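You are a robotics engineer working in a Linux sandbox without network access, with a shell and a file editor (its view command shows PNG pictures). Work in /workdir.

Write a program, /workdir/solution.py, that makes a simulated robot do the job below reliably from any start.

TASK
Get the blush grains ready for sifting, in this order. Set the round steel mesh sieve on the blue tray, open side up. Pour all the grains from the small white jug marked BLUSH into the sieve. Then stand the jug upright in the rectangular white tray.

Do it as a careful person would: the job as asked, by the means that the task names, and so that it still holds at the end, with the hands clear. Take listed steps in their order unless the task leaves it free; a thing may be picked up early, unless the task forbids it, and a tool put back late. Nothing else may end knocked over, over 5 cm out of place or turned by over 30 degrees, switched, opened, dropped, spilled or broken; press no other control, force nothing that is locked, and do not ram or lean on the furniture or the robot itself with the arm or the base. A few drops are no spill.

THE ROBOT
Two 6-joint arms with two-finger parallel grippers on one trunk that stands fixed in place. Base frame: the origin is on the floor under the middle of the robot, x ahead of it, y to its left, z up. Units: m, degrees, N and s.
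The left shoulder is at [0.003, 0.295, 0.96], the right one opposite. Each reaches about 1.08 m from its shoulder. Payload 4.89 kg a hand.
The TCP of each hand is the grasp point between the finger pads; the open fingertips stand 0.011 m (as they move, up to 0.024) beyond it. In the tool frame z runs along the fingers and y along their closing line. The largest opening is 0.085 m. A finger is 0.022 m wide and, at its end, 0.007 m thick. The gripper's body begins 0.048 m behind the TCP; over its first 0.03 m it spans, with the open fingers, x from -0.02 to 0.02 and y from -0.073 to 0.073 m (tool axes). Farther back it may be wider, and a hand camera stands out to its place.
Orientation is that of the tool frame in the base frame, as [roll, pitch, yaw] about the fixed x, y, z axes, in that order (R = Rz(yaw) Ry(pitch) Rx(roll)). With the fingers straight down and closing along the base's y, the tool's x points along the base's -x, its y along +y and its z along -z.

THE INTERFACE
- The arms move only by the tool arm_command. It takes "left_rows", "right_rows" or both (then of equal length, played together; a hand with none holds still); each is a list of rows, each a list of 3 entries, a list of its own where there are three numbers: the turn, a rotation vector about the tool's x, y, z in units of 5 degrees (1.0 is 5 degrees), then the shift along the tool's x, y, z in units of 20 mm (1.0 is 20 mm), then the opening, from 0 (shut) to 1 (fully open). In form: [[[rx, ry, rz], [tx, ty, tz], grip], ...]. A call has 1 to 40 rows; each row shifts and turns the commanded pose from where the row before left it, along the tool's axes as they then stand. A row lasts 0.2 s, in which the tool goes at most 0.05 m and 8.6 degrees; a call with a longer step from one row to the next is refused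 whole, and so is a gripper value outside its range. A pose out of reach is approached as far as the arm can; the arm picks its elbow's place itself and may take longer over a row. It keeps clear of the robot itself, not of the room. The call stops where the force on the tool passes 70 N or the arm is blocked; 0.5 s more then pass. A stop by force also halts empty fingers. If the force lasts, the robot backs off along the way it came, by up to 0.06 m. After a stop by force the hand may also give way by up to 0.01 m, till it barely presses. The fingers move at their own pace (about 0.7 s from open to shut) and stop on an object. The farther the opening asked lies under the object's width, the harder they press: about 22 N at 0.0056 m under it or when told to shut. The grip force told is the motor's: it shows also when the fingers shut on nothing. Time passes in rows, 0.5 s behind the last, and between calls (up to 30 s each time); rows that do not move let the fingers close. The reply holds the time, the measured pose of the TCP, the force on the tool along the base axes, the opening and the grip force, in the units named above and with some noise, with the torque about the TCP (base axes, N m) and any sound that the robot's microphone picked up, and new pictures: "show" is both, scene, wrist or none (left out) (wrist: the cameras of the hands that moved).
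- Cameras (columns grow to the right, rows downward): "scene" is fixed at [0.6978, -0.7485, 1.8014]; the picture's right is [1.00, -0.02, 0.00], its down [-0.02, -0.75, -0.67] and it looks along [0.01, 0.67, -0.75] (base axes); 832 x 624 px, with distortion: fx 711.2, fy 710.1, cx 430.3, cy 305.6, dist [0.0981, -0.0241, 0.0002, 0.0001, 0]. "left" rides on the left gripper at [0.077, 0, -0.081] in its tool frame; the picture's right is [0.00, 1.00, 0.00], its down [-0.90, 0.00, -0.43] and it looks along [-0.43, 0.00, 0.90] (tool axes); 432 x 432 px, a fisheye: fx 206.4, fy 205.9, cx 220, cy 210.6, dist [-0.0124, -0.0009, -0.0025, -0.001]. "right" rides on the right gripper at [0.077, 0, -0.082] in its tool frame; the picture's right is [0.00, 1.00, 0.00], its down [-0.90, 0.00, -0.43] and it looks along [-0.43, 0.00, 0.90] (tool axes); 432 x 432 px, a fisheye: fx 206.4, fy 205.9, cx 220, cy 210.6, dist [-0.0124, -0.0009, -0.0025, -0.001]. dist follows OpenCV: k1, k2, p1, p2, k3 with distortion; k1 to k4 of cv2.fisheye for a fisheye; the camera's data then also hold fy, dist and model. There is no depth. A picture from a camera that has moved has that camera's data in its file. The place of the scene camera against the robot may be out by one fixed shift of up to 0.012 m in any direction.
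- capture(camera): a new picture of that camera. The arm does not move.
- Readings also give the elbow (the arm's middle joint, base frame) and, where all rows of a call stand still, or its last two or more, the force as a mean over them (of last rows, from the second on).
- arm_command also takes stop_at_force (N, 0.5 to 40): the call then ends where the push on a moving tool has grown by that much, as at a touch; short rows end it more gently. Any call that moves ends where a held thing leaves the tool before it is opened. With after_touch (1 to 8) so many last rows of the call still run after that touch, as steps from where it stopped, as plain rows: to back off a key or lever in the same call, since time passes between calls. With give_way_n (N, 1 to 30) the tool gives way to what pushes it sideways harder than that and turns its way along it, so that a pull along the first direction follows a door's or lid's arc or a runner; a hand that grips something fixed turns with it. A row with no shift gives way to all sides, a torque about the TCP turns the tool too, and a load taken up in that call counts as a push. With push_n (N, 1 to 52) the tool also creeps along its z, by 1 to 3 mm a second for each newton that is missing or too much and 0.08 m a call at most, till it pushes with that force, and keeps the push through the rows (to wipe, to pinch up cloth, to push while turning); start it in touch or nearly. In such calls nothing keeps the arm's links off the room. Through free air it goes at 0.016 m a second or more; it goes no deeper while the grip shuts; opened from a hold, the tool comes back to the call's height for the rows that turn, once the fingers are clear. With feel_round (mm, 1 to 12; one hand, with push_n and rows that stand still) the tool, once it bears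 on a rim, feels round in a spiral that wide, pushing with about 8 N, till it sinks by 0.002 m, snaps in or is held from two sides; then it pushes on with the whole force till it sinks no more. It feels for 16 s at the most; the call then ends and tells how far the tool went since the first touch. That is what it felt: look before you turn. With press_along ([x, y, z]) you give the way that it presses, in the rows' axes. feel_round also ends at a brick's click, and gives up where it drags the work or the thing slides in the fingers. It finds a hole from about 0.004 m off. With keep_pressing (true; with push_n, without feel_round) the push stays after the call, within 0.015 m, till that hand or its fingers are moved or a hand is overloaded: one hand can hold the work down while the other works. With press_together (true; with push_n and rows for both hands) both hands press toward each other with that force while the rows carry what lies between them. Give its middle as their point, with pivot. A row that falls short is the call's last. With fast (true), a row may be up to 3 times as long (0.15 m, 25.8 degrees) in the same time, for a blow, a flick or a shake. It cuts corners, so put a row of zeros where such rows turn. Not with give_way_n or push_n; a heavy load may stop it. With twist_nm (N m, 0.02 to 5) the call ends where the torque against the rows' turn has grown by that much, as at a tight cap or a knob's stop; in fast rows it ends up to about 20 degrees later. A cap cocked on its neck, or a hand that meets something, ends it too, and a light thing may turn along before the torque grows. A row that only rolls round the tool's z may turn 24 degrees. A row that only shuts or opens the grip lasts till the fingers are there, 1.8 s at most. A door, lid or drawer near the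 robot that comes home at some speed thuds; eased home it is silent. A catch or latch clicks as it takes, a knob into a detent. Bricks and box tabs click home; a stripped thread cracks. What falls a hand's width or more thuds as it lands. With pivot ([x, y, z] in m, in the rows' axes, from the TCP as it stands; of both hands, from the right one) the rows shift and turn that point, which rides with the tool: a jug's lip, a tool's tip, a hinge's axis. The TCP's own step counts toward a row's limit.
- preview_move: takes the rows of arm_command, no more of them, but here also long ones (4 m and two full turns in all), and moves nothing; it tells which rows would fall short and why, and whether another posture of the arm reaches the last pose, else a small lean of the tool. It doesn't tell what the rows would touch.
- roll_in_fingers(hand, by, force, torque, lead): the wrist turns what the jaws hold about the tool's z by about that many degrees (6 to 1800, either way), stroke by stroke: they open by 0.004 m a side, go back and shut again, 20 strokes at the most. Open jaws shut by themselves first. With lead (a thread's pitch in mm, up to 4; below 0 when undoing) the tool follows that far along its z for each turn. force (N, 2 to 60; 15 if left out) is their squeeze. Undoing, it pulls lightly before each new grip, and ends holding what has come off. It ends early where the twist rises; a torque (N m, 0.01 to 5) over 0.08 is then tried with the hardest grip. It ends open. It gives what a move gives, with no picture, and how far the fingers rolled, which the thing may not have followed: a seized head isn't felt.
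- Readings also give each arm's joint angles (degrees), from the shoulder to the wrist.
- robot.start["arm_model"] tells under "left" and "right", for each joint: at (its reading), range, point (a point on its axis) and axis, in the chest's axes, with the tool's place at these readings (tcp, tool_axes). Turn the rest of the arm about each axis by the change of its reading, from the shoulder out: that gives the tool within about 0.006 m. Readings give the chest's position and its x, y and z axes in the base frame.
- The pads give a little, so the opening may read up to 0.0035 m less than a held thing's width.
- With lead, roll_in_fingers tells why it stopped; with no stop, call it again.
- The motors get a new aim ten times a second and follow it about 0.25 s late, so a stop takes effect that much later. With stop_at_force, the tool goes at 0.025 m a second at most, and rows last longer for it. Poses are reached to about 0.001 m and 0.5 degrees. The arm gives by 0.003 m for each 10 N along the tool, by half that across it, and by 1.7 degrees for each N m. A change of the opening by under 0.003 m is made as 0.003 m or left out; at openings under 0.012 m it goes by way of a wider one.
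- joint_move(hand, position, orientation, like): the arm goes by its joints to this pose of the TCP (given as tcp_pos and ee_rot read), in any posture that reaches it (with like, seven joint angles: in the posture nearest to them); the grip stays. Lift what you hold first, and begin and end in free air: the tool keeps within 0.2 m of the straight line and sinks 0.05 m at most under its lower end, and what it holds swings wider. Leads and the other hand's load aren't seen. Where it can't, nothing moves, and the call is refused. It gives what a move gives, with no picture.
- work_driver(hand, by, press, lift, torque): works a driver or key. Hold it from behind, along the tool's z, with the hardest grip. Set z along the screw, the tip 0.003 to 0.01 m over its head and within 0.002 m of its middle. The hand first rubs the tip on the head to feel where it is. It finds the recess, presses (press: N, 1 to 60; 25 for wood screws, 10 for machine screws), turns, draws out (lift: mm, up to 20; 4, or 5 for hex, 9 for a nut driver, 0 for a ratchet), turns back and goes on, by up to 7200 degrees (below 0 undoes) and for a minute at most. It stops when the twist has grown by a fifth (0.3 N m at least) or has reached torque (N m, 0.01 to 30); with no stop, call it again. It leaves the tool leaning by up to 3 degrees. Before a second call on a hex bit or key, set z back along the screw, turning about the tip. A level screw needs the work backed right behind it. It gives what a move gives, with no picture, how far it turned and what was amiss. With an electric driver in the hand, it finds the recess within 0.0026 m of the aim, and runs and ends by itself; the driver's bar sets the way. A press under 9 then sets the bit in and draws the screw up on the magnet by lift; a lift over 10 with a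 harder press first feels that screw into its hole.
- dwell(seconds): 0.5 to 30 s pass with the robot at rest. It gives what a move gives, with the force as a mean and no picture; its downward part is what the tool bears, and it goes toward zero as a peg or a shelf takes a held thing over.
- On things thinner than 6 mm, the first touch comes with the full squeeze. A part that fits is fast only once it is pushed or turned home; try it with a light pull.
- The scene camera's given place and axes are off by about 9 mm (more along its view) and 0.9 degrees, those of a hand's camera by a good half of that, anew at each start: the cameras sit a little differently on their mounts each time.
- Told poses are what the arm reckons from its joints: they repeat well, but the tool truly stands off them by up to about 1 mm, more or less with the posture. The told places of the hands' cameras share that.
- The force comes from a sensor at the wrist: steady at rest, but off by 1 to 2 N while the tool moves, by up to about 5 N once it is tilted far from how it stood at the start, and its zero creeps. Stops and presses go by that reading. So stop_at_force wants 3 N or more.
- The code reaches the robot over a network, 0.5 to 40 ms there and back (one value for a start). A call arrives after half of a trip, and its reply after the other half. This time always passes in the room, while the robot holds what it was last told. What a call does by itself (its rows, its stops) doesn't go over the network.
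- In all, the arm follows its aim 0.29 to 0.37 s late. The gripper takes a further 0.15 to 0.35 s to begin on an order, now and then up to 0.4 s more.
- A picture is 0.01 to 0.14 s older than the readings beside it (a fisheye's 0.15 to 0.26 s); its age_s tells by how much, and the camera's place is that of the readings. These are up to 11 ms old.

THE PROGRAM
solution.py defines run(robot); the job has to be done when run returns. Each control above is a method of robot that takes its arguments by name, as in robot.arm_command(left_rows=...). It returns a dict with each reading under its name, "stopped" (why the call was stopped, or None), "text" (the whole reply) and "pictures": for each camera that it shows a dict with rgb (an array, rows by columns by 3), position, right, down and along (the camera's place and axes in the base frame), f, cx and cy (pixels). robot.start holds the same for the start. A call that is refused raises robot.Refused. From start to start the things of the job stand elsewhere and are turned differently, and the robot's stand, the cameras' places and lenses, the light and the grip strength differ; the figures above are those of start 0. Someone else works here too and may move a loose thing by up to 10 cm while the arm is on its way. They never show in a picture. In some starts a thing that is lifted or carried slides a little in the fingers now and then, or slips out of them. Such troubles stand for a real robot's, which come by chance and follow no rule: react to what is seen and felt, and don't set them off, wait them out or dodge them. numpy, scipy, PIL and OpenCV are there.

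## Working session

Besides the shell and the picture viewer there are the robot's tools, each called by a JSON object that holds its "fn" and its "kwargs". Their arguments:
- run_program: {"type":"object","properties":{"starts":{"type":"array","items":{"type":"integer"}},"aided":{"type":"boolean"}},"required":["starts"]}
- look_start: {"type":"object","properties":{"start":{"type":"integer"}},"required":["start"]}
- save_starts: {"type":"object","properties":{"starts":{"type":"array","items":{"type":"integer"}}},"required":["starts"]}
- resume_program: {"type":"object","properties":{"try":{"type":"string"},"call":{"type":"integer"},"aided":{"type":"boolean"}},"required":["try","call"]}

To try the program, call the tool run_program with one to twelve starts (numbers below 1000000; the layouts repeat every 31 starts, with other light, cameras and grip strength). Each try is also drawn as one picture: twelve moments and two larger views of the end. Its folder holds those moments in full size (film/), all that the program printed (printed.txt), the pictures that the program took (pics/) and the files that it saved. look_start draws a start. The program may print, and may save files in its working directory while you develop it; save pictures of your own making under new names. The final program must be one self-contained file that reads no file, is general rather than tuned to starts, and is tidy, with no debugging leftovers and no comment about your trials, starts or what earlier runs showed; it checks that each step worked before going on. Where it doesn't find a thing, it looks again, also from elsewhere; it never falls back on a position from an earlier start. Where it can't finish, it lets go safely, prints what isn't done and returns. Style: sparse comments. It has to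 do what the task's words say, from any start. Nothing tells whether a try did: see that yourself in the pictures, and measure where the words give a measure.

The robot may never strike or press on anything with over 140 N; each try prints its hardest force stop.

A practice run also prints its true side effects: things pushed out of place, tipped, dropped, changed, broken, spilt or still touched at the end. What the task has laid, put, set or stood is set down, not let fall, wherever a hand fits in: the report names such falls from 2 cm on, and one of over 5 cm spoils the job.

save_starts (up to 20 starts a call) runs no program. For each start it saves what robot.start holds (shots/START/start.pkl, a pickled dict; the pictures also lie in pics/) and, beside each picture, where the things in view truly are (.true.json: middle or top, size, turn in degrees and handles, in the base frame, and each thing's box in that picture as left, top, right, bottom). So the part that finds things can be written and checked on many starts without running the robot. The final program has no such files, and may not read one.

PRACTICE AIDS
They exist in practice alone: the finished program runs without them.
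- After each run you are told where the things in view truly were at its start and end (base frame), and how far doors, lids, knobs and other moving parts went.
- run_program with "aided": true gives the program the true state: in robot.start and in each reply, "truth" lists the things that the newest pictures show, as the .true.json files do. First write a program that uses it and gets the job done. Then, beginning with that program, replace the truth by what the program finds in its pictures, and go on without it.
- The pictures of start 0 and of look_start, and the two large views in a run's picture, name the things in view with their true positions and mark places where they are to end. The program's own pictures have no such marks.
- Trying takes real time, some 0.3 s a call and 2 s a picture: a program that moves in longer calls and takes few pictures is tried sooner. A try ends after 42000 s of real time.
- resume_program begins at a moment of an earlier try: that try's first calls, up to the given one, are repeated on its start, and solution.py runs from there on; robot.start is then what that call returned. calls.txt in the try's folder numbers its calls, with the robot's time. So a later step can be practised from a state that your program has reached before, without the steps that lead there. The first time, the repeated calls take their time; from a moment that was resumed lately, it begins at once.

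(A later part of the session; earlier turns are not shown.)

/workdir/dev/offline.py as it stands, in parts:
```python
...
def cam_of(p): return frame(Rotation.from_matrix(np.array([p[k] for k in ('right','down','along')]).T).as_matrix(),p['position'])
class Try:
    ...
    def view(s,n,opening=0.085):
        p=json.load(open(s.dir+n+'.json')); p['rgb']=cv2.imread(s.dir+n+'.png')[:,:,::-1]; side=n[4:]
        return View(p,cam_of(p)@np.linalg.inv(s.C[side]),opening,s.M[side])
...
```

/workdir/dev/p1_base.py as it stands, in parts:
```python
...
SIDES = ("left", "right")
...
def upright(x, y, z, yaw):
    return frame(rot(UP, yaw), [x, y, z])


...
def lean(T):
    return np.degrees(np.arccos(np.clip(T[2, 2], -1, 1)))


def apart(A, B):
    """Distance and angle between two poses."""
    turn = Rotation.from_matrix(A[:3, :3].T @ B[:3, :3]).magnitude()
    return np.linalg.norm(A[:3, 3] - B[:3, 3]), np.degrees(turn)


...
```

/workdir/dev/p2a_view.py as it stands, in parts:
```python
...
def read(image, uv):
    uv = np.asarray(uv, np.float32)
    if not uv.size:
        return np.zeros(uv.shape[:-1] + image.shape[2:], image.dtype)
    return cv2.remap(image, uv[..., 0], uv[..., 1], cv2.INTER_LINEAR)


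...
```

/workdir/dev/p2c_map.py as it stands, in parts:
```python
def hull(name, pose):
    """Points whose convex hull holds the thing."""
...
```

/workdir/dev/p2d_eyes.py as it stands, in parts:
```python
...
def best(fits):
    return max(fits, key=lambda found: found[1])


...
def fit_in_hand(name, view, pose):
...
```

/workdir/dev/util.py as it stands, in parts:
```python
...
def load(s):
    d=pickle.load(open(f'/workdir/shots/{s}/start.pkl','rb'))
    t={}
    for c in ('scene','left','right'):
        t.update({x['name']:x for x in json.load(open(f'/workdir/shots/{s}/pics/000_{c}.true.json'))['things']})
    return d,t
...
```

{"fn": "run_program", "kwargs": {"starts": [1060,1061,1062,1063,1064,1065,1066,1067,1068,1069,1070,1071]}}

```text
start 1060: the program ran to its end; ended at 205 s after 78 calls; force stops 0; side effects: none; picture: runs/032_start1060/film.png
truly, at the start (base frame, m): test sieve middle [0.753, -0.287, 0.905], turned 58.0 degrees; catch tray middle [0.77, 0.042, 0.905], turned -90.0 degrees; blush jug middle [0.62, 0.115, 0.92], turned 109.0 degrees; tray middle [1.006, 0.151, 0.9], turned 131.0 degrees
truly, at the end (base frame, m): test sieve middle [0.77, 0.04, 0.955], turned 56.0 degrees; catch tray middle [0.77, 0.042, 0.905], turned -90.0 degrees; blush jug middle [1.006, 0.15, 0.924], turned -20.0 degrees; tray middle [1.006, 0.151, 0.9], turned 131.0 degrees; beaker middle [0.69, 0.522, 0.925], turned -172.0 degrees
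truly, parts that move: stirrer plate stir dial turns from 0 (shut) to 180 (open) degrees: 0 at the start, 0 to 0 on the way, 0 at the end; stirrer plate heat dial turns from 270 (shut) to 0 (open) degrees: 270 at the start, 270 to 270 on the way, 270 at the end
Done.

start 1061: the program ran to its end; ended at 197 s after 76 calls; force stops 0; side effects: none; picture: runs/032_start1061/film.png
truly, at the start (base frame, m): test sieve middle [0.731, -0.206, 0.905], turned -140.0 degrees; catch tray middle [0.65, 0.118, 0.905], turned -47.0 degrees; blush jug middle [0.662, 0.412, 0.92], turned -107.0 degrees; tray middle [1.071, 0.243, 0.9], turned -3.0 degrees
truly, at the end (base frame, m): test sieve middle [0.65, 0.119, 0.955], turned -148.0 degrees; catch tray middle [0.65, 0.118, 0.905], turned -47.0 degrees; blush jug middle [1.069, 0.244, 0.924], turned -15.0 degrees; tray middle [1.071, 0.243, 0.9], turned -3.0 degrees; beaker middle [0.64, 0.554, 0.925], turned -172.0 degrees; bench brush middle [0.749, -0.45, 0.919], turned -175.0 degrees
truly, parts that move: stirrer plate stir dial turns from 0 (shut) to 180 (open) degrees: 0 at the start, 0 to 0 on the way, 0 at the end; stirrer plate heat dial turns from 270 (shut) to 0 (open) degrees: 270 at the start, 270 to 270 on the way, 270 at the end
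Done.

start 1062: the program ran to its end; ended at 160 s after 61 calls; force stops 0; side effects: none; picture: runs/032_start1062/film.png
truly, at the start (base frame, m): test sieve middle [0.697, -0.248, 0.905], turned 116.0 degrees; catch tray middle [0.636, 0.014, 0.905], turned 179.0 degrees; blush jug middle [0.617, 0.397, 0.92], turned -161.0 degrees; tray middle [0.995, 0.304, 0.9], turned -145.0 degrees; beaker middle [0.616, 0.52, 0.925], turned -171.0 degrees
truly, at the end (base frame, m): test sieve middle [0.634, 0.014, 0.955], turned 116.0 degrees; catch tray middle [0.636, 0.014, 0.905], turned 179.0 degrees; blush jug middle [0.996, 0.304, 0.924], turned -11.0 degrees; tray middle [0.995, 0.304, 0.9], turned -145.0 degrees; beaker middle [0.616, 0.52, 0.925], turned -171.0 degrees
truly, parts that move: stirrer plate stir dial turns from 0 (shut) to 180 (open) degrees: 0 at the start, 0 to 0 on the way, 0 at the end; stirrer plate heat dial turns from 270 (shut) to 0 (open) degrees: 270 at the start, 270 to 270 on the way, 270 at the end
Done.

start 1063: the program ran to its end; ended at 189 s after 64 calls; force stops 0; side effects: none; picture: runs/032_start1063/film.png
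truly, at the start (base frame, m): test sieve middle [0.727, -0.265, 0.905], turned 70.0 degrees; catch tray middle [0.698, 0.023, 0.905], turned 120.0 degrees; blush jug middle [0.62, 0.413, 0.92], turned -21.0 degrees; tray middle [1.055, 0.126, 0.9], turned 105.0 degrees
truly, at the end (base frame, m): test sieve middle [0.696, 0.023, 0.955], turned 67.0 degrees; catch tray middle [0.698, 0.023, 0.905], turned 120.0 degrees; blush jug middle [1.049, 0.129, 0.924], turned -26.0 degrees; tray middle [1.055, 0.126, 0.9], turned 105.0 degrees; bench brush middle [0.749, -0.45, 0.919], turned -175.0 degrees; weighing dish middle [0.62, 0.71, 0.89], turned 180.0 degrees
truly, parts that move: stirrer plate stir dial turns from 0 (shut) to 180 (open) degrees: 0 at the start, 0 to 0 on the way, 0 at the end; stirrer plate heat dial turns from 270 (shut) to 0 (open) degrees: 270 at the start, 270 to 270 on the way, 270 at the end
Done.

start 1064: the program ran to its end; ended at 154 s after 60 calls; force stops 0; side effects: none; picture: runs/032_start1064/film.png
truly, at the start (base frame, m): test sieve middle [0.665, -0.195, 0.905], turned 70.0 degrees; catch tray middle [0.673, 0.04, 0.905], turned -178.0 degrees; blush jug middle [0.667, 0.208, 0.92], turned -94.0 degrees; tray middle [0.915, 0.156, 0.9], turned 63.0 degrees
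truly, at the end (base frame, m): test sieve middle [0.675, 0.04, 0.955], turned 64.0 degrees; catch tray middle [0.673, 0.04, 0.905], turned -178.0 degrees; blush jug middle [0.914, 0.156, 0.924], turned 3.0 degrees; tray middle [0.915, 0.156, 0.9], turned 63.0 degrees; beaker middle [0.601, 0.47, 0.925], turned -172.0 degrees
truly, parts that move: stirrer plate stir dial turns from 0 (shut) to 180 (open) degrees: 0 at the start, 0 to 0 on the way, 0 at the end; stirrer plate heat dial turns from 270 (shut) to 0 (open) degrees: 270 at the start, 270 to 270 on the way, 270 at the end
Done.

start 1065: the program ran to its end; ended at 161 s after 59 calls; force stops 0; side effects: none; picture: runs/032_start1065/film.png
truly, at the start (base frame, m): test sieve middle [0.689, -0.314, 0.905], turned -138.0 degrees; catch tray middle [0.649, 0.035, 0.905], turned 96.0 degrees; blush jug middle [0.714, 0.308, 0.92], turned -28.0 degrees; tray middle [1.08, 0.154, 0.9], turned -25.0 degrees
truly, at the end (base frame, m): test sieve middle [0.65, 0.037, 0.955], turned -133.0 degrees; catch tray middle [0.649, 0.035, 0.905], turned 96.0 degrees; blush jug middle [1.078, 0.155, 0.924], turned -19.0 degrees; tray middle [1.08, 0.154, 0.9], turned -25.0 degrees; beaker middle [0.596, 0.47, 0.925], turned -171.0 degrees; weighing dish middle [0.67, 0.66, 0.89], turned -180.0 degrees
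truly, parts that move: stirrer plate stir dial turns from 0 (shut) to 180 (open) degrees: 0 at the start, 0 to 0 on the way, 0 at the end; stirrer plate heat dial turns from 270 (shut) to 0 (open) degrees: 270 at the start, 270 to 270 on the way, 270 at the end
Done.

start 1066: the program ran to its end; ended at 328 s after 134 calls; force stops 0; side effects: catch tray was pushed out of place; picture: runs/032_start1066/film.png
truly, at the start (base frame, m): test sieve middle [0.672, -0.391, 0.905], turned -10.0 degrees; catch tray middle [0.75, -0.082, 0.905], turned -152.0 degrees; blush jug middle [0.714, 0.301, 0.92], turned 90.0 degrees; tray middle [1.006, 0.065, 0.9], turned 97.0 degrees; beaker middle [0.564, 0.42, 0.925], turned -172.0 degrees
truly, at the end (base frame, m): test sieve middle [0.812, 0.117, 0.955], turned -18.0 degrees; catch tray middle [0.811, 0.117, 0.905], turned -171.0 degrees; blush jug middle [1.013, 0.066, 0.924], turned -66.0 degrees; tray middle [1.012, 0.066, 0.9], turned 98.0 degrees; beaker middle [0.564, 0.42, 0.925], turned -172.0 degrees; weighing dish middle [0.62, 0.61, 0.89], turned 180.0 degrees; bench brush middle [0.749, -0.55, 0.919], turned -175.0 degrees
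truly, parts that move: stirrer plate stir dial turns from 0 (shut) to 180 (open) degrees: 0 at the start, 0 to 0 on the way, 0 at the end; stirrer plate heat dial turns from 270 (shut) to 0 (open) degrees: 270 at the start, 270 to 270 on the way, 270 at the end; lab balance side door slides from 0 (shut) to 108 (open) mm: 0 at the start, 0 to 0 on the way, 0 at the end; lab balance tare button slides from 0 (shut) to 2 (open) mm: -0 at the start, -0 to -0 on the way, -0 at the end
Trouble: the right arm stopped in row 8 (right hand): the held thing left the tool; the commanded pose is now the measured one
Trouble: the sieve has slid far in the fingers
Done.

start 1067: the program ran to its end; ended at 164 s after 58 calls; force stops 0; side effects: none; picture: runs/032_start1067/film.png
truly, at the start (base frame, m): test sieve middle [0.69, -0.206, 0.905], turned 165.0 degrees; catch tray middle [0.597, 0.095, 0.905], turned 95.0 degrees; blush jug middle [0.627, 0.318, 0.92], turned -84.0 degrees; tray middle [0.891, 0.165, 0.9], turned 117.0 degrees
truly, at the end (base frame, m): test sieve middle [0.595, 0.096, 0.955], turned 162.0 degrees; catch tray middle [0.597, 0.095, 0.905], turned 95.0 degrees; blush jug middle [0.889, 0.164, 0.924], turned -20.0 degrees; tray middle [0.891, 0.165, 0.9], turned 117.0 degrees; beaker middle [0.559, 0.52, 0.925], turned -171.0 degrees; bench brush middle [0.75, -0.45, 0.919], turned -175.0 degrees; weighing dish middle [0.62, 0.71, 0.89], turned -180.0 degrees
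truly, parts that move: stirrer plate stir dial turns from 0 (shut) to 180 (open) degrees: 0 at the start, 0 to 0 on the way, 0 at the end; stirrer plate heat dial turns from 270 (shut) to 0 (open) degrees: 270 at the start, 270 to 270 on the way, 270 at the end
Done.

start 1068: the program ran to its end; ended at 169 s after 60 calls; force stops 0; side effects: none; picture: runs/032_start1068/film.png
truly, at the start (base frame, m): test sieve middle [0.779, -0.306, 0.905], turned 87.0 degrees; catch tray middle [0.655, -0.049, 0.905], turned -73.0 degrees; blush jug middle [0.667, 0.185, 0.92], turned -94.0 degrees; tray middle [0.969, 0.225, 0.9], turned -94.0 degrees; bench brush middle [0.799, -0.5, 0.919], turned -175.0 degrees
truly, at the end (base frame, m): test sieve middle [0.656, -0.047, 0.955], turned 80.0 degrees; catch tray middle [0.655, -0.049, 0.905], turned -73.0 degrees; blush jug middle [0.967, 0.226, 0.924], turned -32.0 degrees; tray middle [0.969, 0.225, 0.9], turned -94.0 degrees; beaker middle [0.69, 0.409, 0.925], turned -172.0 degrees; weighing dish middle [0.67, 0.66, 0.89], turned 180.0 degrees
truly, parts that move: stirrer plate stir dial turns from 0 (shut) to 180 (open) degrees: 0 at the start, 0 to 0 on the way, 0 at the end; stirrer plate heat dial turns from 270 (shut) to 0 (open) degrees: 270 at the start, 270 to 270 on the way, 270 at the end
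Done.

start 1069: the program ran to its end; ended at 163 s after 60 calls; force stops 0; side effects: none; picture: runs/032_start1069/film.png
truly, at the start (base frame, m): test sieve middle [0.664, -0.326, 0.905], turned 75.0 degrees; catch tray middle [0.78, -0.035, 0.905], turned -100.0 degrees; blush jug middle [0.67, 0.284, 0.92], turned 17.0 degrees; tray middle [1.042, 0.083, 0.9], turned -171.0 degrees; bench brush middle [0.75, -0.5, 0.919], turned -175.0 degrees
truly, at the end (base frame, m): test sieve middle [0.782, -0.035, 0.955], turned 83.0 degrees; catch tray middle [0.78, -0.035, 0.905], turned -100.0 degrees; blush jug middle [1.039, 0.084, 0.924], turned -23.0 degrees; tray middle [1.042, 0.083, 0.9], turned -171.0 degrees; weighing dish middle [0.62, 0.66, 0.89], turned -180.0 degrees; bench brush middle [0.75, -0.5, 0.919], turned -175.0 degrees
truly, parts that move: stirrer plate stir dial turns from 0 (shut) to 180 (open) degrees: 0 at the start, 0 to 0 on the way, 0 at the end; stirrer plate heat dial turns from 270 (shut) to 0 (open) degrees: 270 at the start, 270 to 270 on the way, 270 at the end; lab balance side door slides from 0 (shut) to 108 (open) mm: 0 at the start, 0 to 0 on the way, 0 at the end
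Done.

start 1070: the program ran to its end; ended at 161 s after 59 calls; force stops 0; side effects: none; picture: runs/032_start1070/film.png
truly, at the start (base frame, m): test sieve middle [0.575, -0.303, 0.905], turned -2.0 degrees; catch tray middle [0.652, -0.056, 0.905], turned 30.0 degrees; blush jug middle [0.544, 0.13, 0.92], turned 0.0 degrees; tray middle [1.081, 0.199, 0.9], turned 5.0 degrees
truly, at the end (base frame, m): test sieve middle [0.651, -0.054, 0.955], turned -4.0 degrees; catch tray middle [0.652, -0.056, 0.905], turned 30.0 degrees; blush jug middle [1.08, 0.198, 0.924], turned -18.0 degrees; tray middle [1.081, 0.199, 0.9], turned 5.0 degrees; weighing dish middle [0.62, 0.61, 0.89], turned -180.0 degrees; bench brush middle [0.75, -0.55, 0.919], turned -175.0 degrees
truly, parts that move: stirrer plate stir dial turns from 0 (shut) to 180 (open) degrees: 0 at the start, 0 to 0 on the way, 0 at the end; stirrer plate heat dial turns from 270 (shut) to 0 (open) degrees: 270 at the start, 270 to 270 on the way, 270 at the end; lab balance side door slides from 0 (shut) to 108 (open) mm: 0 at the start, 0 to 0 on the way, 0 at the end; lab balance tare button slides from 0 (shut) to 2 (open) mm: -0 at the start, -0 to -0 on the way, -0 at the end
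Done.

start 1071: the program ran to its end; ended at 170 s after 58 calls; force stops 0; side effects: none; picture: runs/032_start1071/film.png
truly, at the start (base frame, m): test sieve middle [0.699, -0.237, 0.905], turned 89.0 degrees; catch tray middle [0.601, -0.009, 0.905], turned 12.0 degrees; blush jug middle [0.584, 0.342, 0.92], turned 45.0 degrees; tray middle [1.017, 0.09, 0.9], turned -38.0 degrees
truly, at the end (base frame, m): test sieve middle [0.599, -0.009, 0.955], turned 90.0 degrees; catch tray middle [0.601, -0.009, 0.905], turned 12.0 degrees; blush jug middle [1.013, 0.093, 0.924], turned -25.0 degrees; tray middle [1.017, 0.09, 0.9], turned -38.0 degrees; beaker middle [0.64, 0.472, 0.925], turned -171.0 degrees; bench brush middle [0.75, -0.55, 0.919], turned -175.0 degrees
truly, parts that move: stirrer plate stir dial turns from 0 (shut) to 180 (open) degrees: 0 at the start, 0 to 0 on the way, 0 at the end; stirrer plate heat dial turns from 270 (shut) to 0 (open) degrees: 270 at the start, 270 to 270 on the way, 270 at the end; lab balance side door slides from 0 (shut) to 108 (open) mm: 0 at the start, 0 to 0 on the way, 0 at the end; lab balance tare button slides from 0 (shut) to 2 (open) mm: -0 at the start, -0 to -0 on the way, -0 at the end
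Done.
```

{"fn": "run_program", "kwargs": {"starts": [1072,1073,1074,1075,1076,1077,1078,1079,1080,1081,1082,1083]}}

```text
start 1072: the program ran to its end; ended at 165 s after 59 calls; force stops 0; side effects: none; picture: runs/033_start1072/film.png
truly, at the start (base frame, m): test sieve middle [0.643, -0.178, 0.905], turned -59.0 degrees; catch tray middle [0.648, 0.098, 0.905], turned 87.0 degrees; blush jug middle [0.646, 0.424, 0.92], turned 168.0 degrees; tray middle [0.998, 0.083, 0.9], turned -133.0 degrees; beaker middle [0.554, 0.52, 0.925], turned -172.0 degrees
truly, at the end (base frame, m): test sieve middle [0.644, 0.095, 0.955], turned -51.0 degrees; catch tray middle [0.648, 0.098, 0.905], turned 87.0 degrees; blush jug middle [0.998, 0.082, 0.924], turned 1.0 degrees; tray middle [0.998, 0.083, 0.9], turned -133.0 degrees; beaker middle [0.554, 0.52, 0.925], turned -172.0 degrees; bench brush middle [0.749, -0.45, 0.919], turned -175.0 degrees; weighing dish middle [0.62, 0.71, 0.89], turned 180.0 degrees
truly, parts that move: stirrer plate stir dial turns from 0 (shut) to 180 (open) degrees: 0 at the start, 0 to 0 on the way, 0 at the end; stirrer plate heat dial turns from 270 (shut) to 0 (open) degrees: 270 at the start, 270 to 270 on the way, 270 at the end
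Done.

start 1073: the program ran to its end; ended at 159 s after 60 calls; force stops 0; side effects: none; picture: runs/033_start1073/film.png
truly, at the start (base frame, m): test sieve middle [0.592, -0.123, 0.905], turned 83.0 degrees; catch tray middle [0.836, -0.052, 0.905], turned 5.0 degrees; blush jug middle [0.679, 0.278, 0.92], turned -121.0 degrees; tray middle [0.954, 0.295, 0.9], turned -81.0 degrees
truly, at the end (base frame, m): test sieve middle [0.838, -0.051, 0.955], turned 74.0 degrees; catch tray middle [0.836, -0.052, 0.905], turned 5.0 degrees; blush jug middle [0.954, 0.295, 0.924], turned -17.0 degrees; tray middle [0.954, 0.295, 0.9], turned -81.0 degrees; beaker middle [0.559, 0.52, 0.925], turned -172.0 degrees; bench brush middle [0.749, -0.45, 0.919], turned -175.0 degrees
truly, parts that move: stirrer plate stir dial turns from 0 (shut) to 180 (open) degrees: 0 at the start, 0 to 0 on the way, 0 at the end; stirrer plate heat dial turns from 270 (shut) to 0 (open) degrees: 270 at the start, 270 to 270 on the way, 270 at the end
Done.

start 1074: the program ran to its end; ended at 294 s after 101 calls; force stops 0; side effects: none; picture: runs/033_start1074/film.png
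truly, at the start (base frame, m): test sieve middle [0.801, -0.274, 0.905], turned -75.0 degrees; catch tray middle [0.736, -0.025, 0.905], turned 92.0 degrees; blush jug middle [0.623, 0.241, 0.92], turned 51.0 degrees; tray middle [0.944, 0.219, 0.9], turned 14.0 degrees
truly, at the end (base frame, m): test sieve middle [0.737, -0.024, 0.955], turned -67.0 degrees; catch tray middle [0.736, -0.025, 0.905], turned 92.0 degrees; blush jug middle [0.945, 0.218, 0.924], turned -18.0 degrees; tray middle [0.944, 0.219, 0.9], turned 14.0 degrees; weighing dish middle [0.62, 0.66, 0.89], turned 180.0 degrees; bench brush middle [0.749, -0.5, 0.919], turned -175.0 degrees
truly, parts that move: stirrer plate stir dial turns from 0 (shut) to 180 (open) degrees: 0 at the start, 0 to 0 on the way, 0 at the end; stirrer plate heat dial turns from 270 (shut) to 0 (open) degrees: 270 at the start, 270 to 270 on the way, 270 at the end; lab balance side door slides from 0 (shut) to 108 (open) mm: 0 at the start, 0 to 0 on the way, 0 at the end
Trouble: the left arm stopped in row 8 (left hand): the held thing left the tool; the commanded pose is now the measured one
Done.

start 1075: the program ran to its end; ended at 160 s after 59 calls; force stops 0; side effects: none; picture: runs/033_start1075/film.png
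truly, at the start (base frame, m): test sieve middle [0.694, -0.274, 0.905], turned 166.0 degrees; catch tray middle [0.816, 0.068, 0.905], turned 86.0 degrees; blush jug middle [0.582, 0.188, 0.92], turned 48.0 degrees; tray middle [1.042, 0.279, 0.9], turned -175.0 degrees
truly, at the end (base frame, m): test sieve middle [0.817, 0.069, 0.955], turned 170.0 degrees; catch tray middle [0.816, 0.068, 0.905], turned 86.0 degrees; blush jug middle [1.04, 0.278, 0.924], turned -13.0 degrees; tray middle [1.042, 0.279, 0.9], turned -175.0 degrees; beaker middle [0.64, 0.451, 0.925], turned -172.0 degrees; bench brush middle [0.749, -0.45, 0.919], turned -175.0 degrees; weighing dish middle [0.62, 0.71, 0.89], turned 180.0 degrees
truly, parts that move: stirrer plate stir dial turns from 0 (shut) to 180 (open) degrees: 0 at the start, 0 to 0 on the way, 0 at the end; stirrer plate heat dial turns from 270 (shut) to 0 (open) degrees: 270 at the start, 270 to 270 on the way, 270 at the end
Done.

start 1076: the program ran to its end; ended at 162 s after 60 calls; force stops 0; side effects: none; picture: runs/033_start1076/film.png
truly, at the start (base frame, m): test sieve middle [0.681, -0.24, 0.905], turned 80.0 degrees; catch tray middle [0.698, 0.034, 0.905], turned 19.0 degrees; blush jug middle [0.625, 0.328, 0.92], turned 169.0 degrees; tray middle [0.995, 0.22, 0.9], turned 15.0 degrees; beaker middle [0.541, 0.52, 0.925], turned -172.0 degrees
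truly, at the end (base frame, m): test sieve middle [0.696, 0.031, 0.955], turned 83.0 degrees; catch tray middle [0.698, 0.034, 0.905], turned 19.0 degrees; blush jug middle [0.995, 0.219, 0.924], turned -16.0 degrees; tray middle [0.995, 0.22, 0.9], turned 15.0 degrees; beaker middle [0.541, 0.52, 0.925], turned -172.0 degrees; bench brush middle [0.749, -0.45, 0.919], turned -175.0 degrees; weighing dish middle [0.62, 0.71, 0.89], turned 180.0 degrees
truly, parts that move: stirrer plate stir dial turns from 0 (shut) to 180 (open) degrees: 0 at the start, 0 to 0 on the way, 0 at the end; stirrer plate heat dial turns from 270 (shut) to 0 (open) degrees: 270 at the start, 270 to 270 on the way, 270 at the end
Done.

start 1077: the program ran to its end; ended at 171 s after 60 calls; force stops 0; side effects: none; picture: runs/033_start1077/film.png
truly, at the start (base frame, m): test sieve middle [0.816, -0.363, 0.905], turned 7.0 degrees; catch tray middle [0.637, -0.084, 0.905], turned 83.0 degrees; blush jug middle [0.657, 0.281, 0.92], turned 171.0 degrees; tray middle [0.972, 0.051, 0.9], turned -126.0 degrees; bench brush middle [0.749, -0.55, 0.919], turned -175.0 degrees
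truly, at the end (base frame, m): test sieve middle [0.639, -0.083, 0.955], turned 10.0 degrees; catch tray middle [0.637, -0.084, 0.905], turned 83.0 degrees; blush jug middle [0.971, 0.051, 0.924], turned -2.0 degrees; tray middle [0.972, 0.051, 0.9], turned -126.0 degrees; beaker middle [0.578, 0.42, 0.925], turned -172.0 degrees; weighing dish middle [0.62, 0.61, 0.89], turned 180.0 degrees; bench brush middle [0.749, -0.55, 0.919], turned -175.0 degrees
truly, parts that move: stirrer plate stir dial turns from 0 (shut) to 180 (open) degrees: 0 at the start, 0 to 0 on the way, 0 at the end; stirrer plate heat dial turns from 270 (shut) to 0 (open) degrees: 270 at the start, 270 to 270 on the way, 270 at the end; lab balance side door slides from 0 (shut) to 108 (open) mm: 0 at the start, 0 to 0 on the way, 0 at the end; lab balance tare button slides from 0 (shut) to 2 (open) mm: -0 at the start, -0 to -0 on the way, -0 at the end
Done.

start 1078: the program ran to its end; ended at 234 s after 81 calls; force stops 0; side effects: none; picture: runs/033_start1078/film.png
truly, at the start (base frame, m): test sieve middle [0.6, -0.308, 0.905], turned -175.0 degrees; catch tray middle [0.619, -0.013, 0.905], turned 31.0 degrees; blush jug middle [0.591, 0.264, 0.92], turned 75.0 degrees; tray middle [0.994, 0.148, 0.9], turned -177.0 degrees; beaker middle [0.64, 0.418, 0.925], turned -172.0 degrees
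truly, at the end (base frame, m): test sieve middle [0.618, -0.017, 0.955], turned 173.0 degrees; catch tray middle [0.619, -0.013, 0.905], turned 31.0 degrees; blush jug middle [0.993, 0.146, 0.924], turned -23.0 degrees; tray middle [0.994, 0.148, 0.9], turned -177.0 degrees; beaker middle [0.64, 0.418, 0.925], turned -172.0 degrees; bench brush middle [0.749, -0.5, 0.919], turned -175.0 degrees
truly, parts that move: stirrer plate stir dial turns from 0 (shut) to 180 (open) degrees: 0 at the start, 0 to 0 on the way, 0 at the end; stirrer plate heat dial turns from 270 (shut) to 0 (open) degrees: 270 at the start, 270 to 270 on the way, 270 at the end; lab balance side door slides from 0 (shut) to 108 (open) mm: 0 at the start, 0 to 0 on the way, 0 at the end
Trouble: the left arm stopped in row 7 (left hand): the held thing left the tool; the commanded pose is now the measured one
Done.

start 1079: the program ran to its end; ended at 163 s after 59 calls; force stops 0; side effects: none; picture: runs/033_start1079/film.png
truly, at the start (base frame, m): test sieve middle [0.71, -0.244, 0.905], turned -74.0 degrees; catch tray middle [0.675, 0.038, 0.905], turned 94.0 degrees; blush jug middle [0.701, 0.36, 0.92], turned 86.0 degrees; tray middle [0.967, 0.038, 0.9], turned 156.0 degrees
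truly, at the end (base frame, m): test sieve middle [0.677, 0.024, 0.955], turned -73.0 degrees; catch tray middle [0.675, 0.038, 0.905], turned 94.0 degrees; blush jug middle [0.965, 0.038, 0.924], turned -28.0 degrees; tray middle [0.967, 0.038, 0.9], turned 156.0 degrees; beaker middle [0.595, 0.47, 0.925], turned -172.0 degrees
truly, parts that move: stirrer plate stir dial turns from 0 (shut) to 180 (open) degrees: 0 at the start, 0 to 0 on the way, 0 at the end; stirrer plate heat dial turns from 270 (shut) to 0 (open) degrees: 270 at the start, 270 to 270 on the way, 270 at the end
Done.

start 1080: the program ran to its end; ended at 167 s after 60 calls; force stops 0; side effects: none; picture: runs/033_start1080/film.png
truly, at the start (base frame, m): test sieve middle [0.639, -0.265, 0.905], turned 53.0 degrees; catch tray middle [0.745, 0.037, 0.905], turned -85.0 degrees; blush jug middle [0.72, 0.245, 0.92], turned -38.0 degrees; tray middle [1.0, 0.135, 0.9], turned -127.0 degrees; bench brush middle [0.749, -0.45, 0.919], turned -175.0 degrees
truly, at the end (base frame, m): test sieve middle [0.747, 0.036, 0.955], turned 57.0 degrees; catch tray middle [0.745, 0.037, 0.905], turned -85.0 degrees; blush jug middle [0.998, 0.133, 0.924], turned 4.0 degrees; tray middle [1.0, 0.135, 0.9], turned -127.0 degrees; beaker middle [0.688, 0.52, 0.925], turned -172.0 degrees; bench brush middle [0.749, -0.45, 0.919], turned -175.0 degrees; weighing dish middle [0.62, 0.71, 0.89], turned 180.0 degrees
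truly, parts that move: stirrer plate stir dial turns from 0 (shut) to 180 (open) degrees: 0 at the start, 0 to 0 on the way, 0 at the end; stirrer plate heat dial turns from 270 (shut) to 0 (open) degrees: 270 at the start, 270 to 270 on the way, 270 at the end
Done.

start 1081: the program ran to its end; ended at 160 s after 59 calls; force stops 0; side effects: none; picture: runs/033_start1081/film.png
truly, at the start (base frame, m): test sieve middle [0.728, -0.246, 0.905], turned -175.0 degrees; catch tray middle [0.661, 0.017, 0.905], turned 44.0 degrees; blush jug middle [0.738, 0.307, 0.92], turned 4.0 degrees; tray middle [0.937, 0.224, 0.9], turned 80.0 degrees
truly, at the end (base frame, m): test sieve middle [0.663, 0.018, 0.955], turned -179.0 degrees; catch tray middle [0.661, 0.017, 0.905], turned 44.0 degrees; blush jug middle [0.935, 0.225, 0.924], turned -39.0 degrees; tray middle [0.937, 0.224, 0.9], turned 80.0 degrees; bench brush middle [0.75, -0.5, 0.919], turned -175.0 degrees
truly, parts that move: stirrer plate stir dial turns from 0 (shut) to 180 (open) degrees: 0 at the start, 0 to 0 on the way, 0 at the end; stirrer plate heat dial turns from 270 (shut) to 0 (open) degrees: 270 at the start, 270 to 270 on the way, 270 at the end; lab balance side door slides from 0 (shut) to 108 (open) mm: 0 at the start, 0 to 0 on the way, 0 at the end
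Trouble: the left arm finds no free way
Done.

start 1082: the program ran to its end; ended at 156 s after 57 calls; force stops 0; side effects: none; picture: runs/033_start1082/film.png
truly, at the start (base frame, m): test sieve middle [0.824, -0.283, 0.905], turned 7.0 degrees; catch tray middle [0.775, -0.013, 0.905], turned 105.0 degrees; blush jug middle [0.644, 0.234, 0.92], turned 132.0 degrees; tray middle [1.002, -0.027, 0.9], turned 104.0 degrees; bench brush middle [0.749, -0.5, 0.919], turned -175.0 degrees
truly, at the end (base frame, m): test sieve middle [0.772, -0.011, 0.955], turned 5.0 degrees; catch tray middle [0.775, -0.013, 0.905], turned 105.0 degrees; blush jug middle [1.001, -0.029, 0.924], turned 43.0 degrees; tray middle [1.002, -0.027, 0.9], turned 104.0 degrees; beaker middle [0.64, 0.402, 0.925], turned -172.0 degrees; weighing dish middle [0.62, 0.66, 0.89], turned 180.0 degrees; bench brush middle [0.749, -0.5, 0.919], turned -175.0 degrees
truly, parts that move: stirrer plate stir dial turns from 0 (shut) to 180 (open) degrees: 0 at the start, 0 to 0 on the way, 0 at the end; stirrer plate heat dial turns from 270 (shut) to 0 (open) degrees: 270 at the start, 270 to 270 on the way, 270 at the end; lab balance side door slides from 0 (shut) to 108 (open) mm: 0 at the start, 0 to 0 on the way, 0 at the end
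Done.

start 1083: the program ran to its end; ended at 164 s after 59 calls; force stops 0; side effects: none; picture: runs/033_start1083/film.png
truly, at the start (base frame, m): test sieve middle [0.643, -0.195, 0.905], turned -18.0 degrees; catch tray middle [0.925, -0.019, 0.905], turned 148.0 degrees; blush jug middle [0.597, 0.266, 0.92], turned 82.0 degrees; tray middle [0.965, 0.253, 0.9], turned -92.0 degrees
truly, at the end (base frame, m): test sieve middle [0.923, -0.019, 0.955], turned -25.0 degrees; catch tray middle [0.925, -0.02, 0.905], turned 148.0 degrees; blush jug middle [0.962, 0.254, 0.924], turned -30.0 degrees; tray middle [0.965, 0.253, 0.9], turned -92.0 degrees; beaker middle [0.64, 0.534, 0.925], turned -172.0 degrees; weighing dish middle [0.62, 0.66, 0.89], turned 180.0 degrees; bench brush middle [0.749, -0.5, 0.919], turned -175.0 degrees
truly, parts that move: stirrer plate stir dial turns from 0 (shut) to 180 (open) degrees: 0 at the start, 0 to 0 on the way, 0 at the end; stirrer plate heat dial turns from 270 (shut) to 0 (open) degrees: 270 at the start, 270 to 270 on the way, 270 at the end; lab balance side door slides from 0 (shut) to 108 (open) mm: 0 at the start, 0 to 0 on the way, 0 at the end
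Done.
```

```bash
cd /workdir && cat > dev/sheet.py <<'E'
import cv2,numpy as np,glob,sys
run,side,a,b=sys.argv[1],sys.argv[2],int(sys.argv[3]),int(sys.argv[4]); n=int(sys.argv[5]) if len(sys.argv)>5 else 5; w=1500//n
ps=[p for p in sorted(glob.glob(f'/workdir/runs/{run}/pics/*{side}.png')) if a<=int(p.split('/')[-1][:3])<=b]
ims=[]
for p in ps:
    im=cv2.resize(cv2.imread(p),(w,w),interpolation=cv2.INTER_AREA); cv2.putText(im,p.split('/')[-1][:-4],(4,18),0,0.6,(0,255,255),2); ims.append(im)
while len(ims)%n: ims.append(ims[0]*0)
cv2.imwrite(sys.argv[6] if len(sys.argv)>6 else '/workdir/tmp/a.png',np.vstack([np.hstack(ims[i:i+n]) for i in range(0,len(ims),n)]))
E
ls runs/032_start1066/pics | grep png | tr '\n' ' '; python3 dev/sheet.py 032_start1066 t 20 100; sed -n 15,75p runs/032_start1066/calls.txt | tr '\n' ';'; echo; tail -14 runs/033_start1081/calls.txt | tr '\n' ';'
```

```text
000_left.png 000_right.png 000_scene.png 004_left.png 006_left.png 009_left.png 013_right.png 016_right.png 019_right.png 026_right.png 031_right.png 039_left.png 041_left.png 044_left.png 048_right.png 051_right.png 054_right.png 059_right.png 064_right.png 067_right.png 069_right.png 071_right.png 081_left.png 083_left.png 086_left.png 090_right.png 092_right.png 094_right.png 098_right.png 102_right.png 105_right.png 107_right.png 114_right.png 117_left.png 122_left.png 124_left.png 126_left.png 133_left.png 136_left.png 141_left.png 143_left.png 147_left.png 153_left.png 155_left.png 162_left.png 164_left.png 15 55.2 s arm_command;16 60.5 s arm_command;17 65.7 s arm_command;18 65.7 s capture;19 67.1 s arm_command;20 70.1 s arm_command;21 71.9 s arm_command;22 71.9 s capture;23 74.4 s arm_command;24 76.4 s dwell;25 78.2 s arm_command;26 82.4 s arm_command;27 86.8 s arm_command;28 86.9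 s capture;29 89.6 s arm_command;30 89.7 s capture;31 96.0 s arm_command;32 96.0 s capture;33 102.4 s arm_command;34 106.8 s arm_command;35 106.8 s capture;36 109.6 s arm_command;37 109.6 s capture;38 116.0 s arm_command;39 116.0 s capture;40 118.2 s arm_command;41 123.5 s arm_command;42 128.7 s arm_command;43 128.7 s capture;44 130.1 s arm_command;45 133.2 s arm_command;46 134.8 s arm_command;47 134.8 s capture;48 137.2 s arm_command;49 137.2 s capture;50 141.7 s arm_command;51 141.7 s capture;52 143.9 s dwell;53 143.9 s capture;54 147.7 s arm_command;55 148.7 s dwell;56 150.3 s arm_command;57 152.1 s arm_command;58 153.9 s arm_command;59 158.4 s arm_command;60 162.8 s arm_command;61 162.8 s capture;62 165.5 s arm_command;63 165.6 s capture;64 171.9 s arm_command;65 171.9 s capture;66 178.3 s arm_command;67 182.7 s arm_command;68 182.7 s capture;69 185.5 s arm_command;70 185.5 s capture;71 191.9 s arm_command;72 191.9 s capture;73 199.3 s arm_command;74 203.3 s arm_command;75 203.3 s capture;
46 126.5 s dwell;47 131.0 s arm_command;48 131.0 s capture;49 137.1 s arm_command;50 142.8 s arm_command;51 142.8 s capture;52 145.2 s arm_command;53 147.9 s arm_command;54 148.9 s dwell;55 150.6 s arm_command;56 152.5 s arm_command;57 152.6 s capture;58 159.8 s arm_command;59 159.9 s capture;
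```

View /workdir/tmp/a.png

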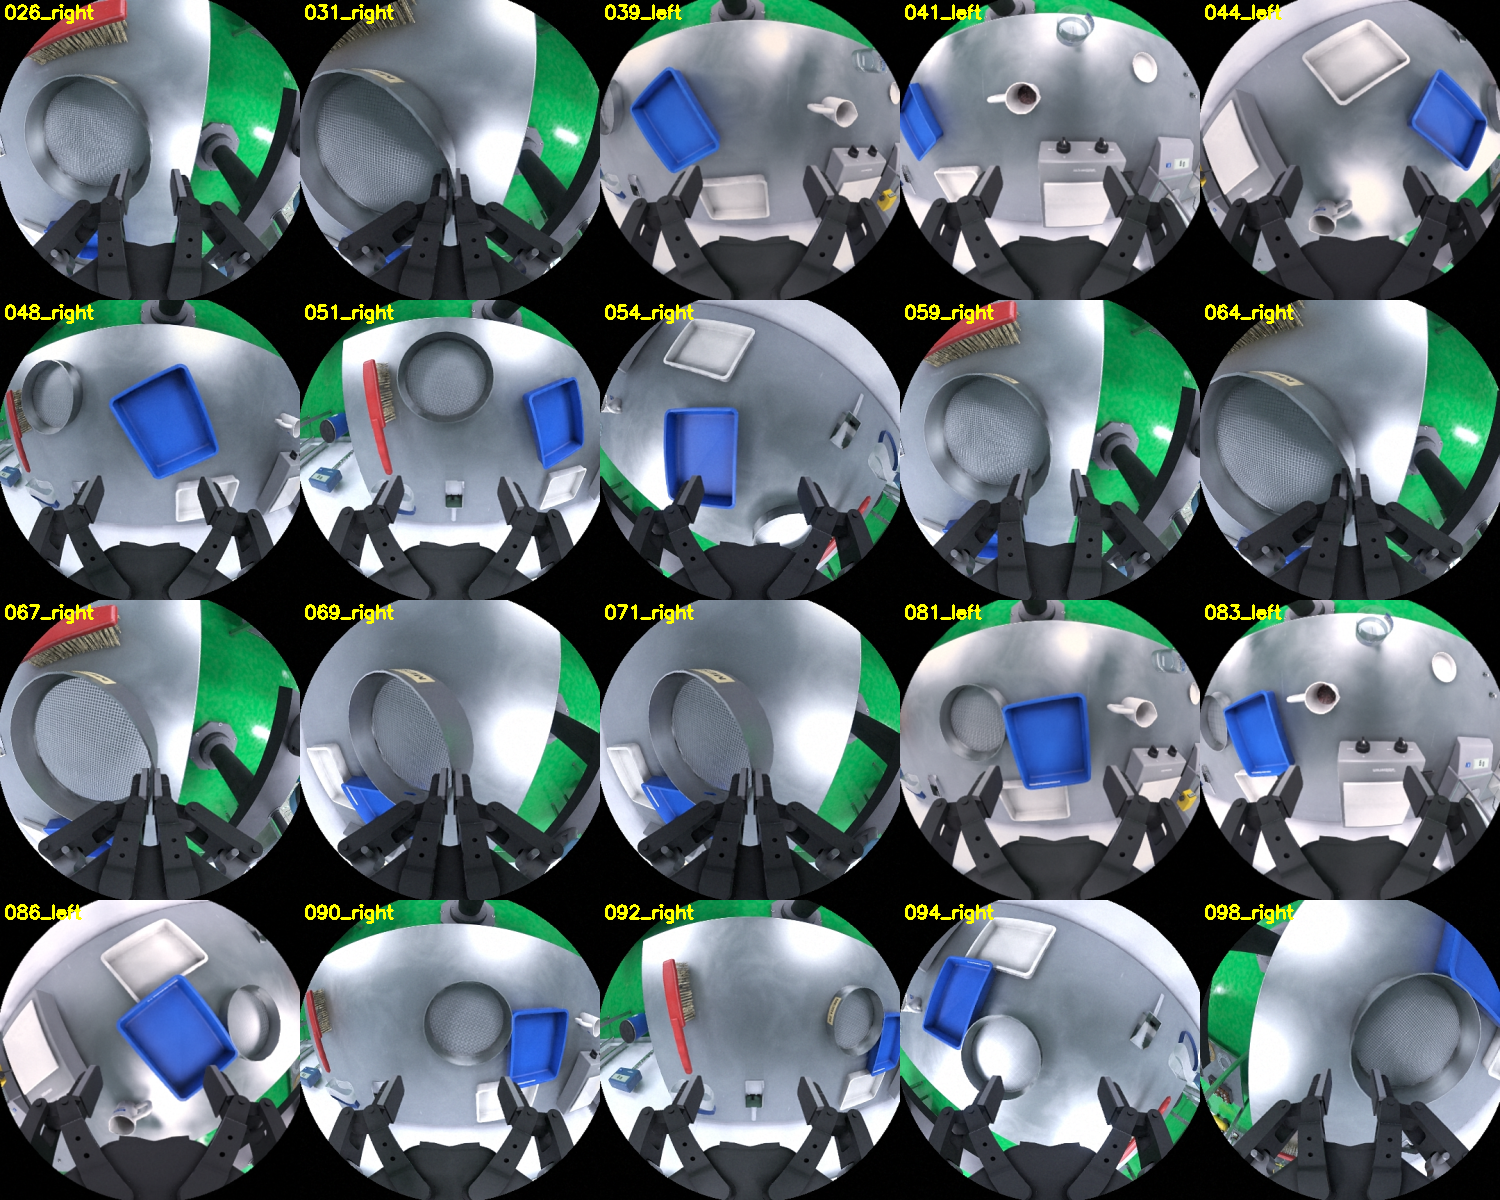

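View /workdir/runs/032_start1066/film.png

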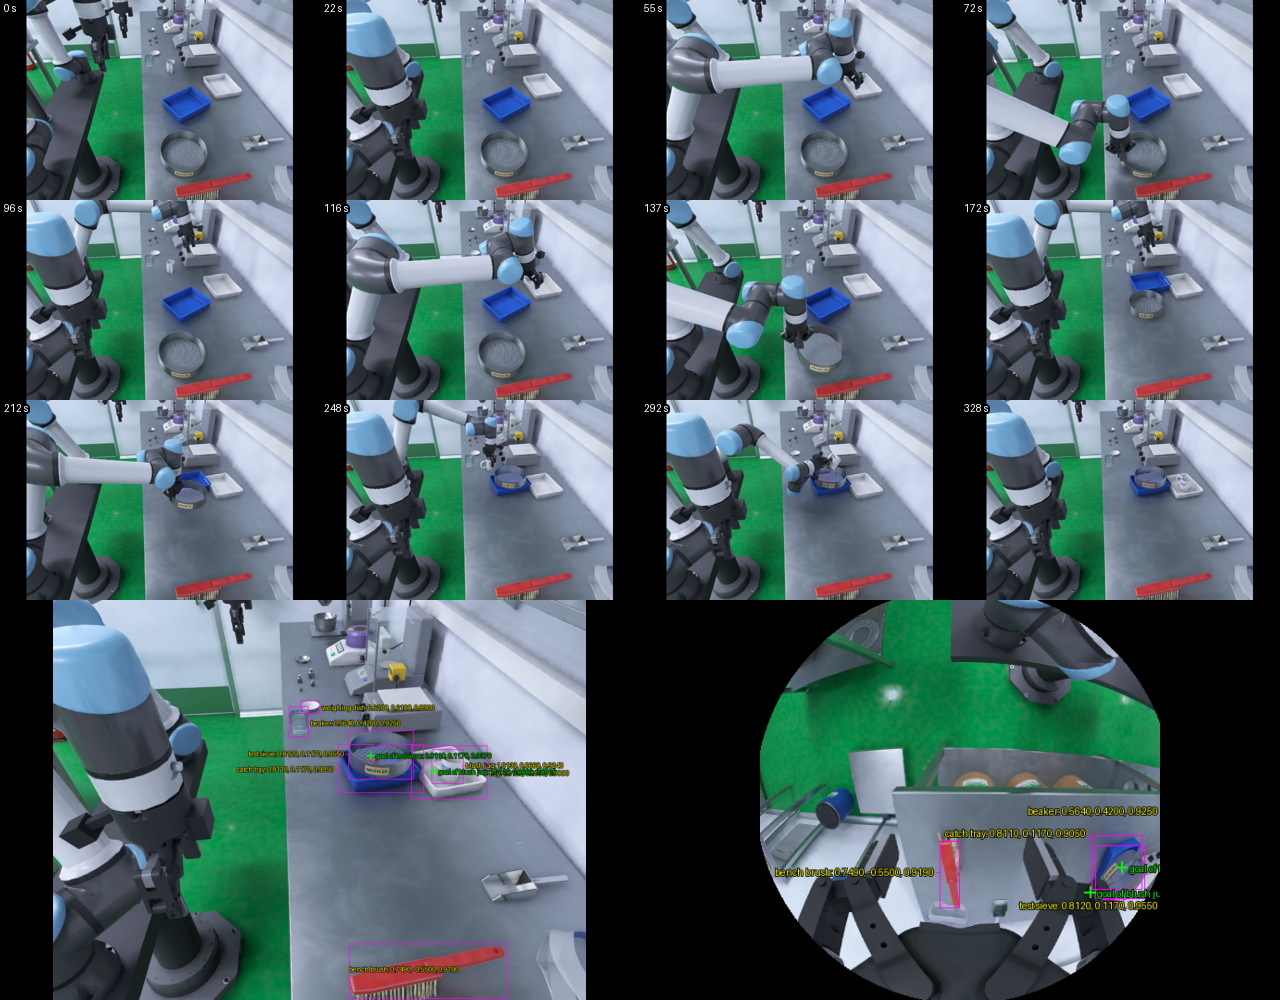

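{"fn": "save_starts", "kwargs": {"starts": [1066,1081,1079,1074,1078,1012,1026]}}

```text
shots/1066: start.pkl, pics/000_scene.true.json, pics/000_right.true.json, pics/000_left.true.json
shots/1081: start.pkl, pics/000_scene.true.json, pics/000_right.true.json, pics/000_left.true.json
shots/1079: start.pkl, pics/000_scene.true.json, pics/000_right.true.json, pics/000_left.true.json
shots/1074: start.pkl, pics/000_scene.true.json, pics/000_right.true.json, pics/000_left.true.json
shots/1078: start.pkl, pics/000_scene.true.json, pics/000_right.true.json, pics/000_left.true.json
shots/1012: start.pkl, pics/000_scene.true.json, pics/000_right.true.json, pics/000_left.true.json
shots/1026: start.pkl, pics/000_scene.true.json, pics/000_right.true.json, pics/000_left.true.json
```

```bash
cd /workdir && nproc && cat > tmp/t20.py <<'E'
exec(open('/workdir/dev/offline.py').read())
import os
from multiprocessing import Pool
class Try2(Try):
    def __init__(s,run):
        s.dir=f'/workdir/runs/{run}/pics/'; s.C={}; s.M={}
        T0=Try('032_start1066')
        for side in SIDES:
            p=f'/workdir/shots/{run.split("start")[1]}/start.pkl'
            if not os.path.exists(p): raise FileNotFoundError
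        Try.__init__(s,run)
def job(run):
    try: T=Try2(run)
    except FileNotFoundError: return run+' nostart'
    names=sorted(os.path.basename(p)[:-4] for p in glob.glob(T.dir+'*.png') if 'scene' not in p and '000' not in os.path.basename(p))
    out=[]
    tools={n:cam_of(json.load(open(T.dir+n+'.json')))@np.linalg.inv(T.C[n[4:]]) for n in names}
    for k,n in enumerate(names):
        tl=tools[n]
        if abs(tl[2,3]-0.919)<0.003 and tl[2,2]<-0.95:
            v=T.view(n,0.003); cands=[]
            for sgn in (1,-1):
                c=tl[:3,3]+sgn*0.0985*tl[:3,1]; cands.append(fit_in_hand('sieve',v,upright(c[0],c[1],0.88,0)))
            P,q=best(cands); hold=np.linalg.inv(P)@tl; h0=hold; msg=f'{run[-4:]} {n} q {q:.2f} depth {1000*(0.05-hold[2,3]):.0f}'
            for m in names[k+1:k+3]:
                if m[4:]!=n[4:] or tools[m][2,3]>1.1: break
                v=T.view(m,0.003); P,q=fit_in_hand('sieve',v,tools[m]@np.linalg.inv(hold))
                h=np.linalg.inv(P)@tools[m]
                if q>0.36: hold=h
                d,a=apart(h0,h); low=hull('sieve',P)[:,2].min()-0.88
                msg+=f' | q {q:.2f} d {1000*d:4.1f} a {a:4.1f} depth {1000*(0.05-h[2,3]):3.0f} lean {lean(P):4.1f} low {1000*low:3.0f}'
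            out.append(msg)
    return '\n'.join(out)
if __name__=='__main__':
    runs=sorted(os.path.basename(r) for r in glob.glob('/workdir/runs/*_start1[01]??'))
    with Pool(4) as p:
        for r in p.imap(job,runs): print(r,flush=True)
E
ls shots | grep -E '^1[01]..$' | tr '\n' ' '
```

```text
2
1012 1026 1039 1040 1041 1051 1052 1066 1074 1078 1079 1081 
```

{"fn": "save_starts", "kwargs": {"starts": [1048,1049,1050,1053,1054,1055,1056,1057,1058,1059,1060,1061,1062,1063,1064,1065,1067,1068,1069,1070]}}

```text
shots/1048: start.pkl, pics/000_scene.true.json, pics/000_right.true.json, pics/000_left.true.json
shots/1049: start.pkl, pics/000_scene.true.json, pics/000_right.true.json, pics/000_left.true.json
shots/1050: start.pkl, pics/000_scene.true.json, pics/000_right.true.json, pics/000_left.true.json
shots/1053: start.pkl, pics/000_scene.true.json, pics/000_right.true.json, pics/000_left.true.json
shots/1054: start.pkl, pics/000_scene.true.json, pics/000_right.true.json, pics/000_left.true.json
shots/1055: start.pkl, pics/000_scene.true.json, pics/000_right.true.json, pics/000_left.true.json
shots/1056: start.pkl, pics/000_scene.true.json, pics/000_right.true.json, pics/000_left.true.json
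shots/1057: start.pkl, pics/000_scene.true.json, pics/000_right.true.json, pics/000_left.true.json
shots/1058: start.pkl, pics/000_scene.true.json, pics/000_right.true.json, pics/000_left.true.json
shots/1059: start.pkl, pics/000_scene.true.json, pics/000_right.true.json, pics/000_left.true.json
shots/1060: start.pkl, pics/000_scene.true.json, pics/000_right.true.json, pics/000_left.true.json
shots/1061: start.pkl, pics/000_scene.true.json, pics/000_right.true.json, pics/000_left.true.json
shots/1062: start.pkl, pics/000_scene.true.json, pics/000_right.true.json, pics/000_left.true.json
shots/1063: start.pkl, pics/000_scene.true.json, pics/000_right.true.json, pics/000_left.true.json
shots/1064: start.pkl, pics/000_scene.true.json, pics/000_right.true.json, pics/000_left.true.json
shots/1065: start.pkl, pics/000_scene.true.json, pics/000_right.true.json, pics/000_left.true.json
shots/1067: start.pkl, pics/000_scene.true.json, pics/000_right.true.json, pics/000_left.true.json
shots/1068: start.pkl, pics/000_scene.true.json, pics/000_right.true.json, pics/000_left.true.json
shots/1069: start.pkl, pics/000_scene.true.json, pics/000_right.true.json, pics/000_left.true.json
shots/1070: start.pkl, pics/000_scene.true.json, pics/000_right.true.json, pics/000_left.true.json
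```

{"fn": "save_starts", "kwargs": {"starts": [1071,1072,1073,1075,1076,1077,1080,1082,1083,1036,1037,1038,1042,1043,1044,1045,1046,1047,1017,1005]}}

```text
shots/1071: start.pkl, pics/000_scene.true.json, pics/000_right.true.json, pics/000_left.true.json
shots/1072: start.pkl, pics/000_scene.true.json, pics/000_right.true.json, pics/000_left.true.json
shots/1073: start.pkl, pics/000_scene.true.json, pics/000_right.true.json, pics/000_left.true.json
shots/1075: start.pkl, pics/000_scene.true.json, pics/000_right.true.json, pics/000_left.true.json
shots/1076: start.pkl, pics/000_scene.true.json, pics/000_right.true.json, pics/000_left.true.json
shots/1077: start.pkl, pics/000_scene.true.json, pics/000_right.true.json, pics/000_left.true.json
shots/1080: start.pkl, pics/000_scene.true.json, pics/000_right.true.json, pics/000_left.true.json
shots/1082: start.pkl, pics/000_scene.true.json, pics/000_right.true.json, pics/000_left.true.json
shots/1083: start.pkl, pics/000_scene.true.json, pics/000_right.true.json, pics/000_left.true.json
shots/1036: start.pkl, pics/000_scene.true.json, pics/000_right.true.json, pics/000_left.true.json
shots/1037: start.pkl, pics/000_scene.true.json, pics/000_right.true.json, pics/000_left.true.json
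shots/1038: start.pkl, pics/000_scene.true.json, pics/000_right.true.json, pics/000_left.true.json
shots/1042: start.pkl, pics/000_scene.true.json, pics/000_right.true.json, pics/000_left.true.json
shots/1043: start.pkl, pics/000_scene.true.json, pics/000_right.true.json, pics/000_left.true.json
shots/1044: start.pkl, pics/000_scene.true.json, pics/000_right.true.json, pics/000_left.true.json
shots/1045: start.pkl, pics/000_scene.true.json, pics/000_right.true.json, pics/000_left.true.json
shots/1046: start.pkl, pics/000_scene.true.json, pics/000_right.true.json, pics/000_left.true.json
shots/1047: start.pkl, pics/000_scene.true.json, pics/000_right.true.json, pics/000_left.true.json
shots/1017: start.pkl, pics/000_scene.true.json, pics/000_right.true.json, pics/000_left.true.json
shots/1005: start.pkl, pics/000_scene.true.json, pics/000_right.true.json, pics/000_left.true.json
```

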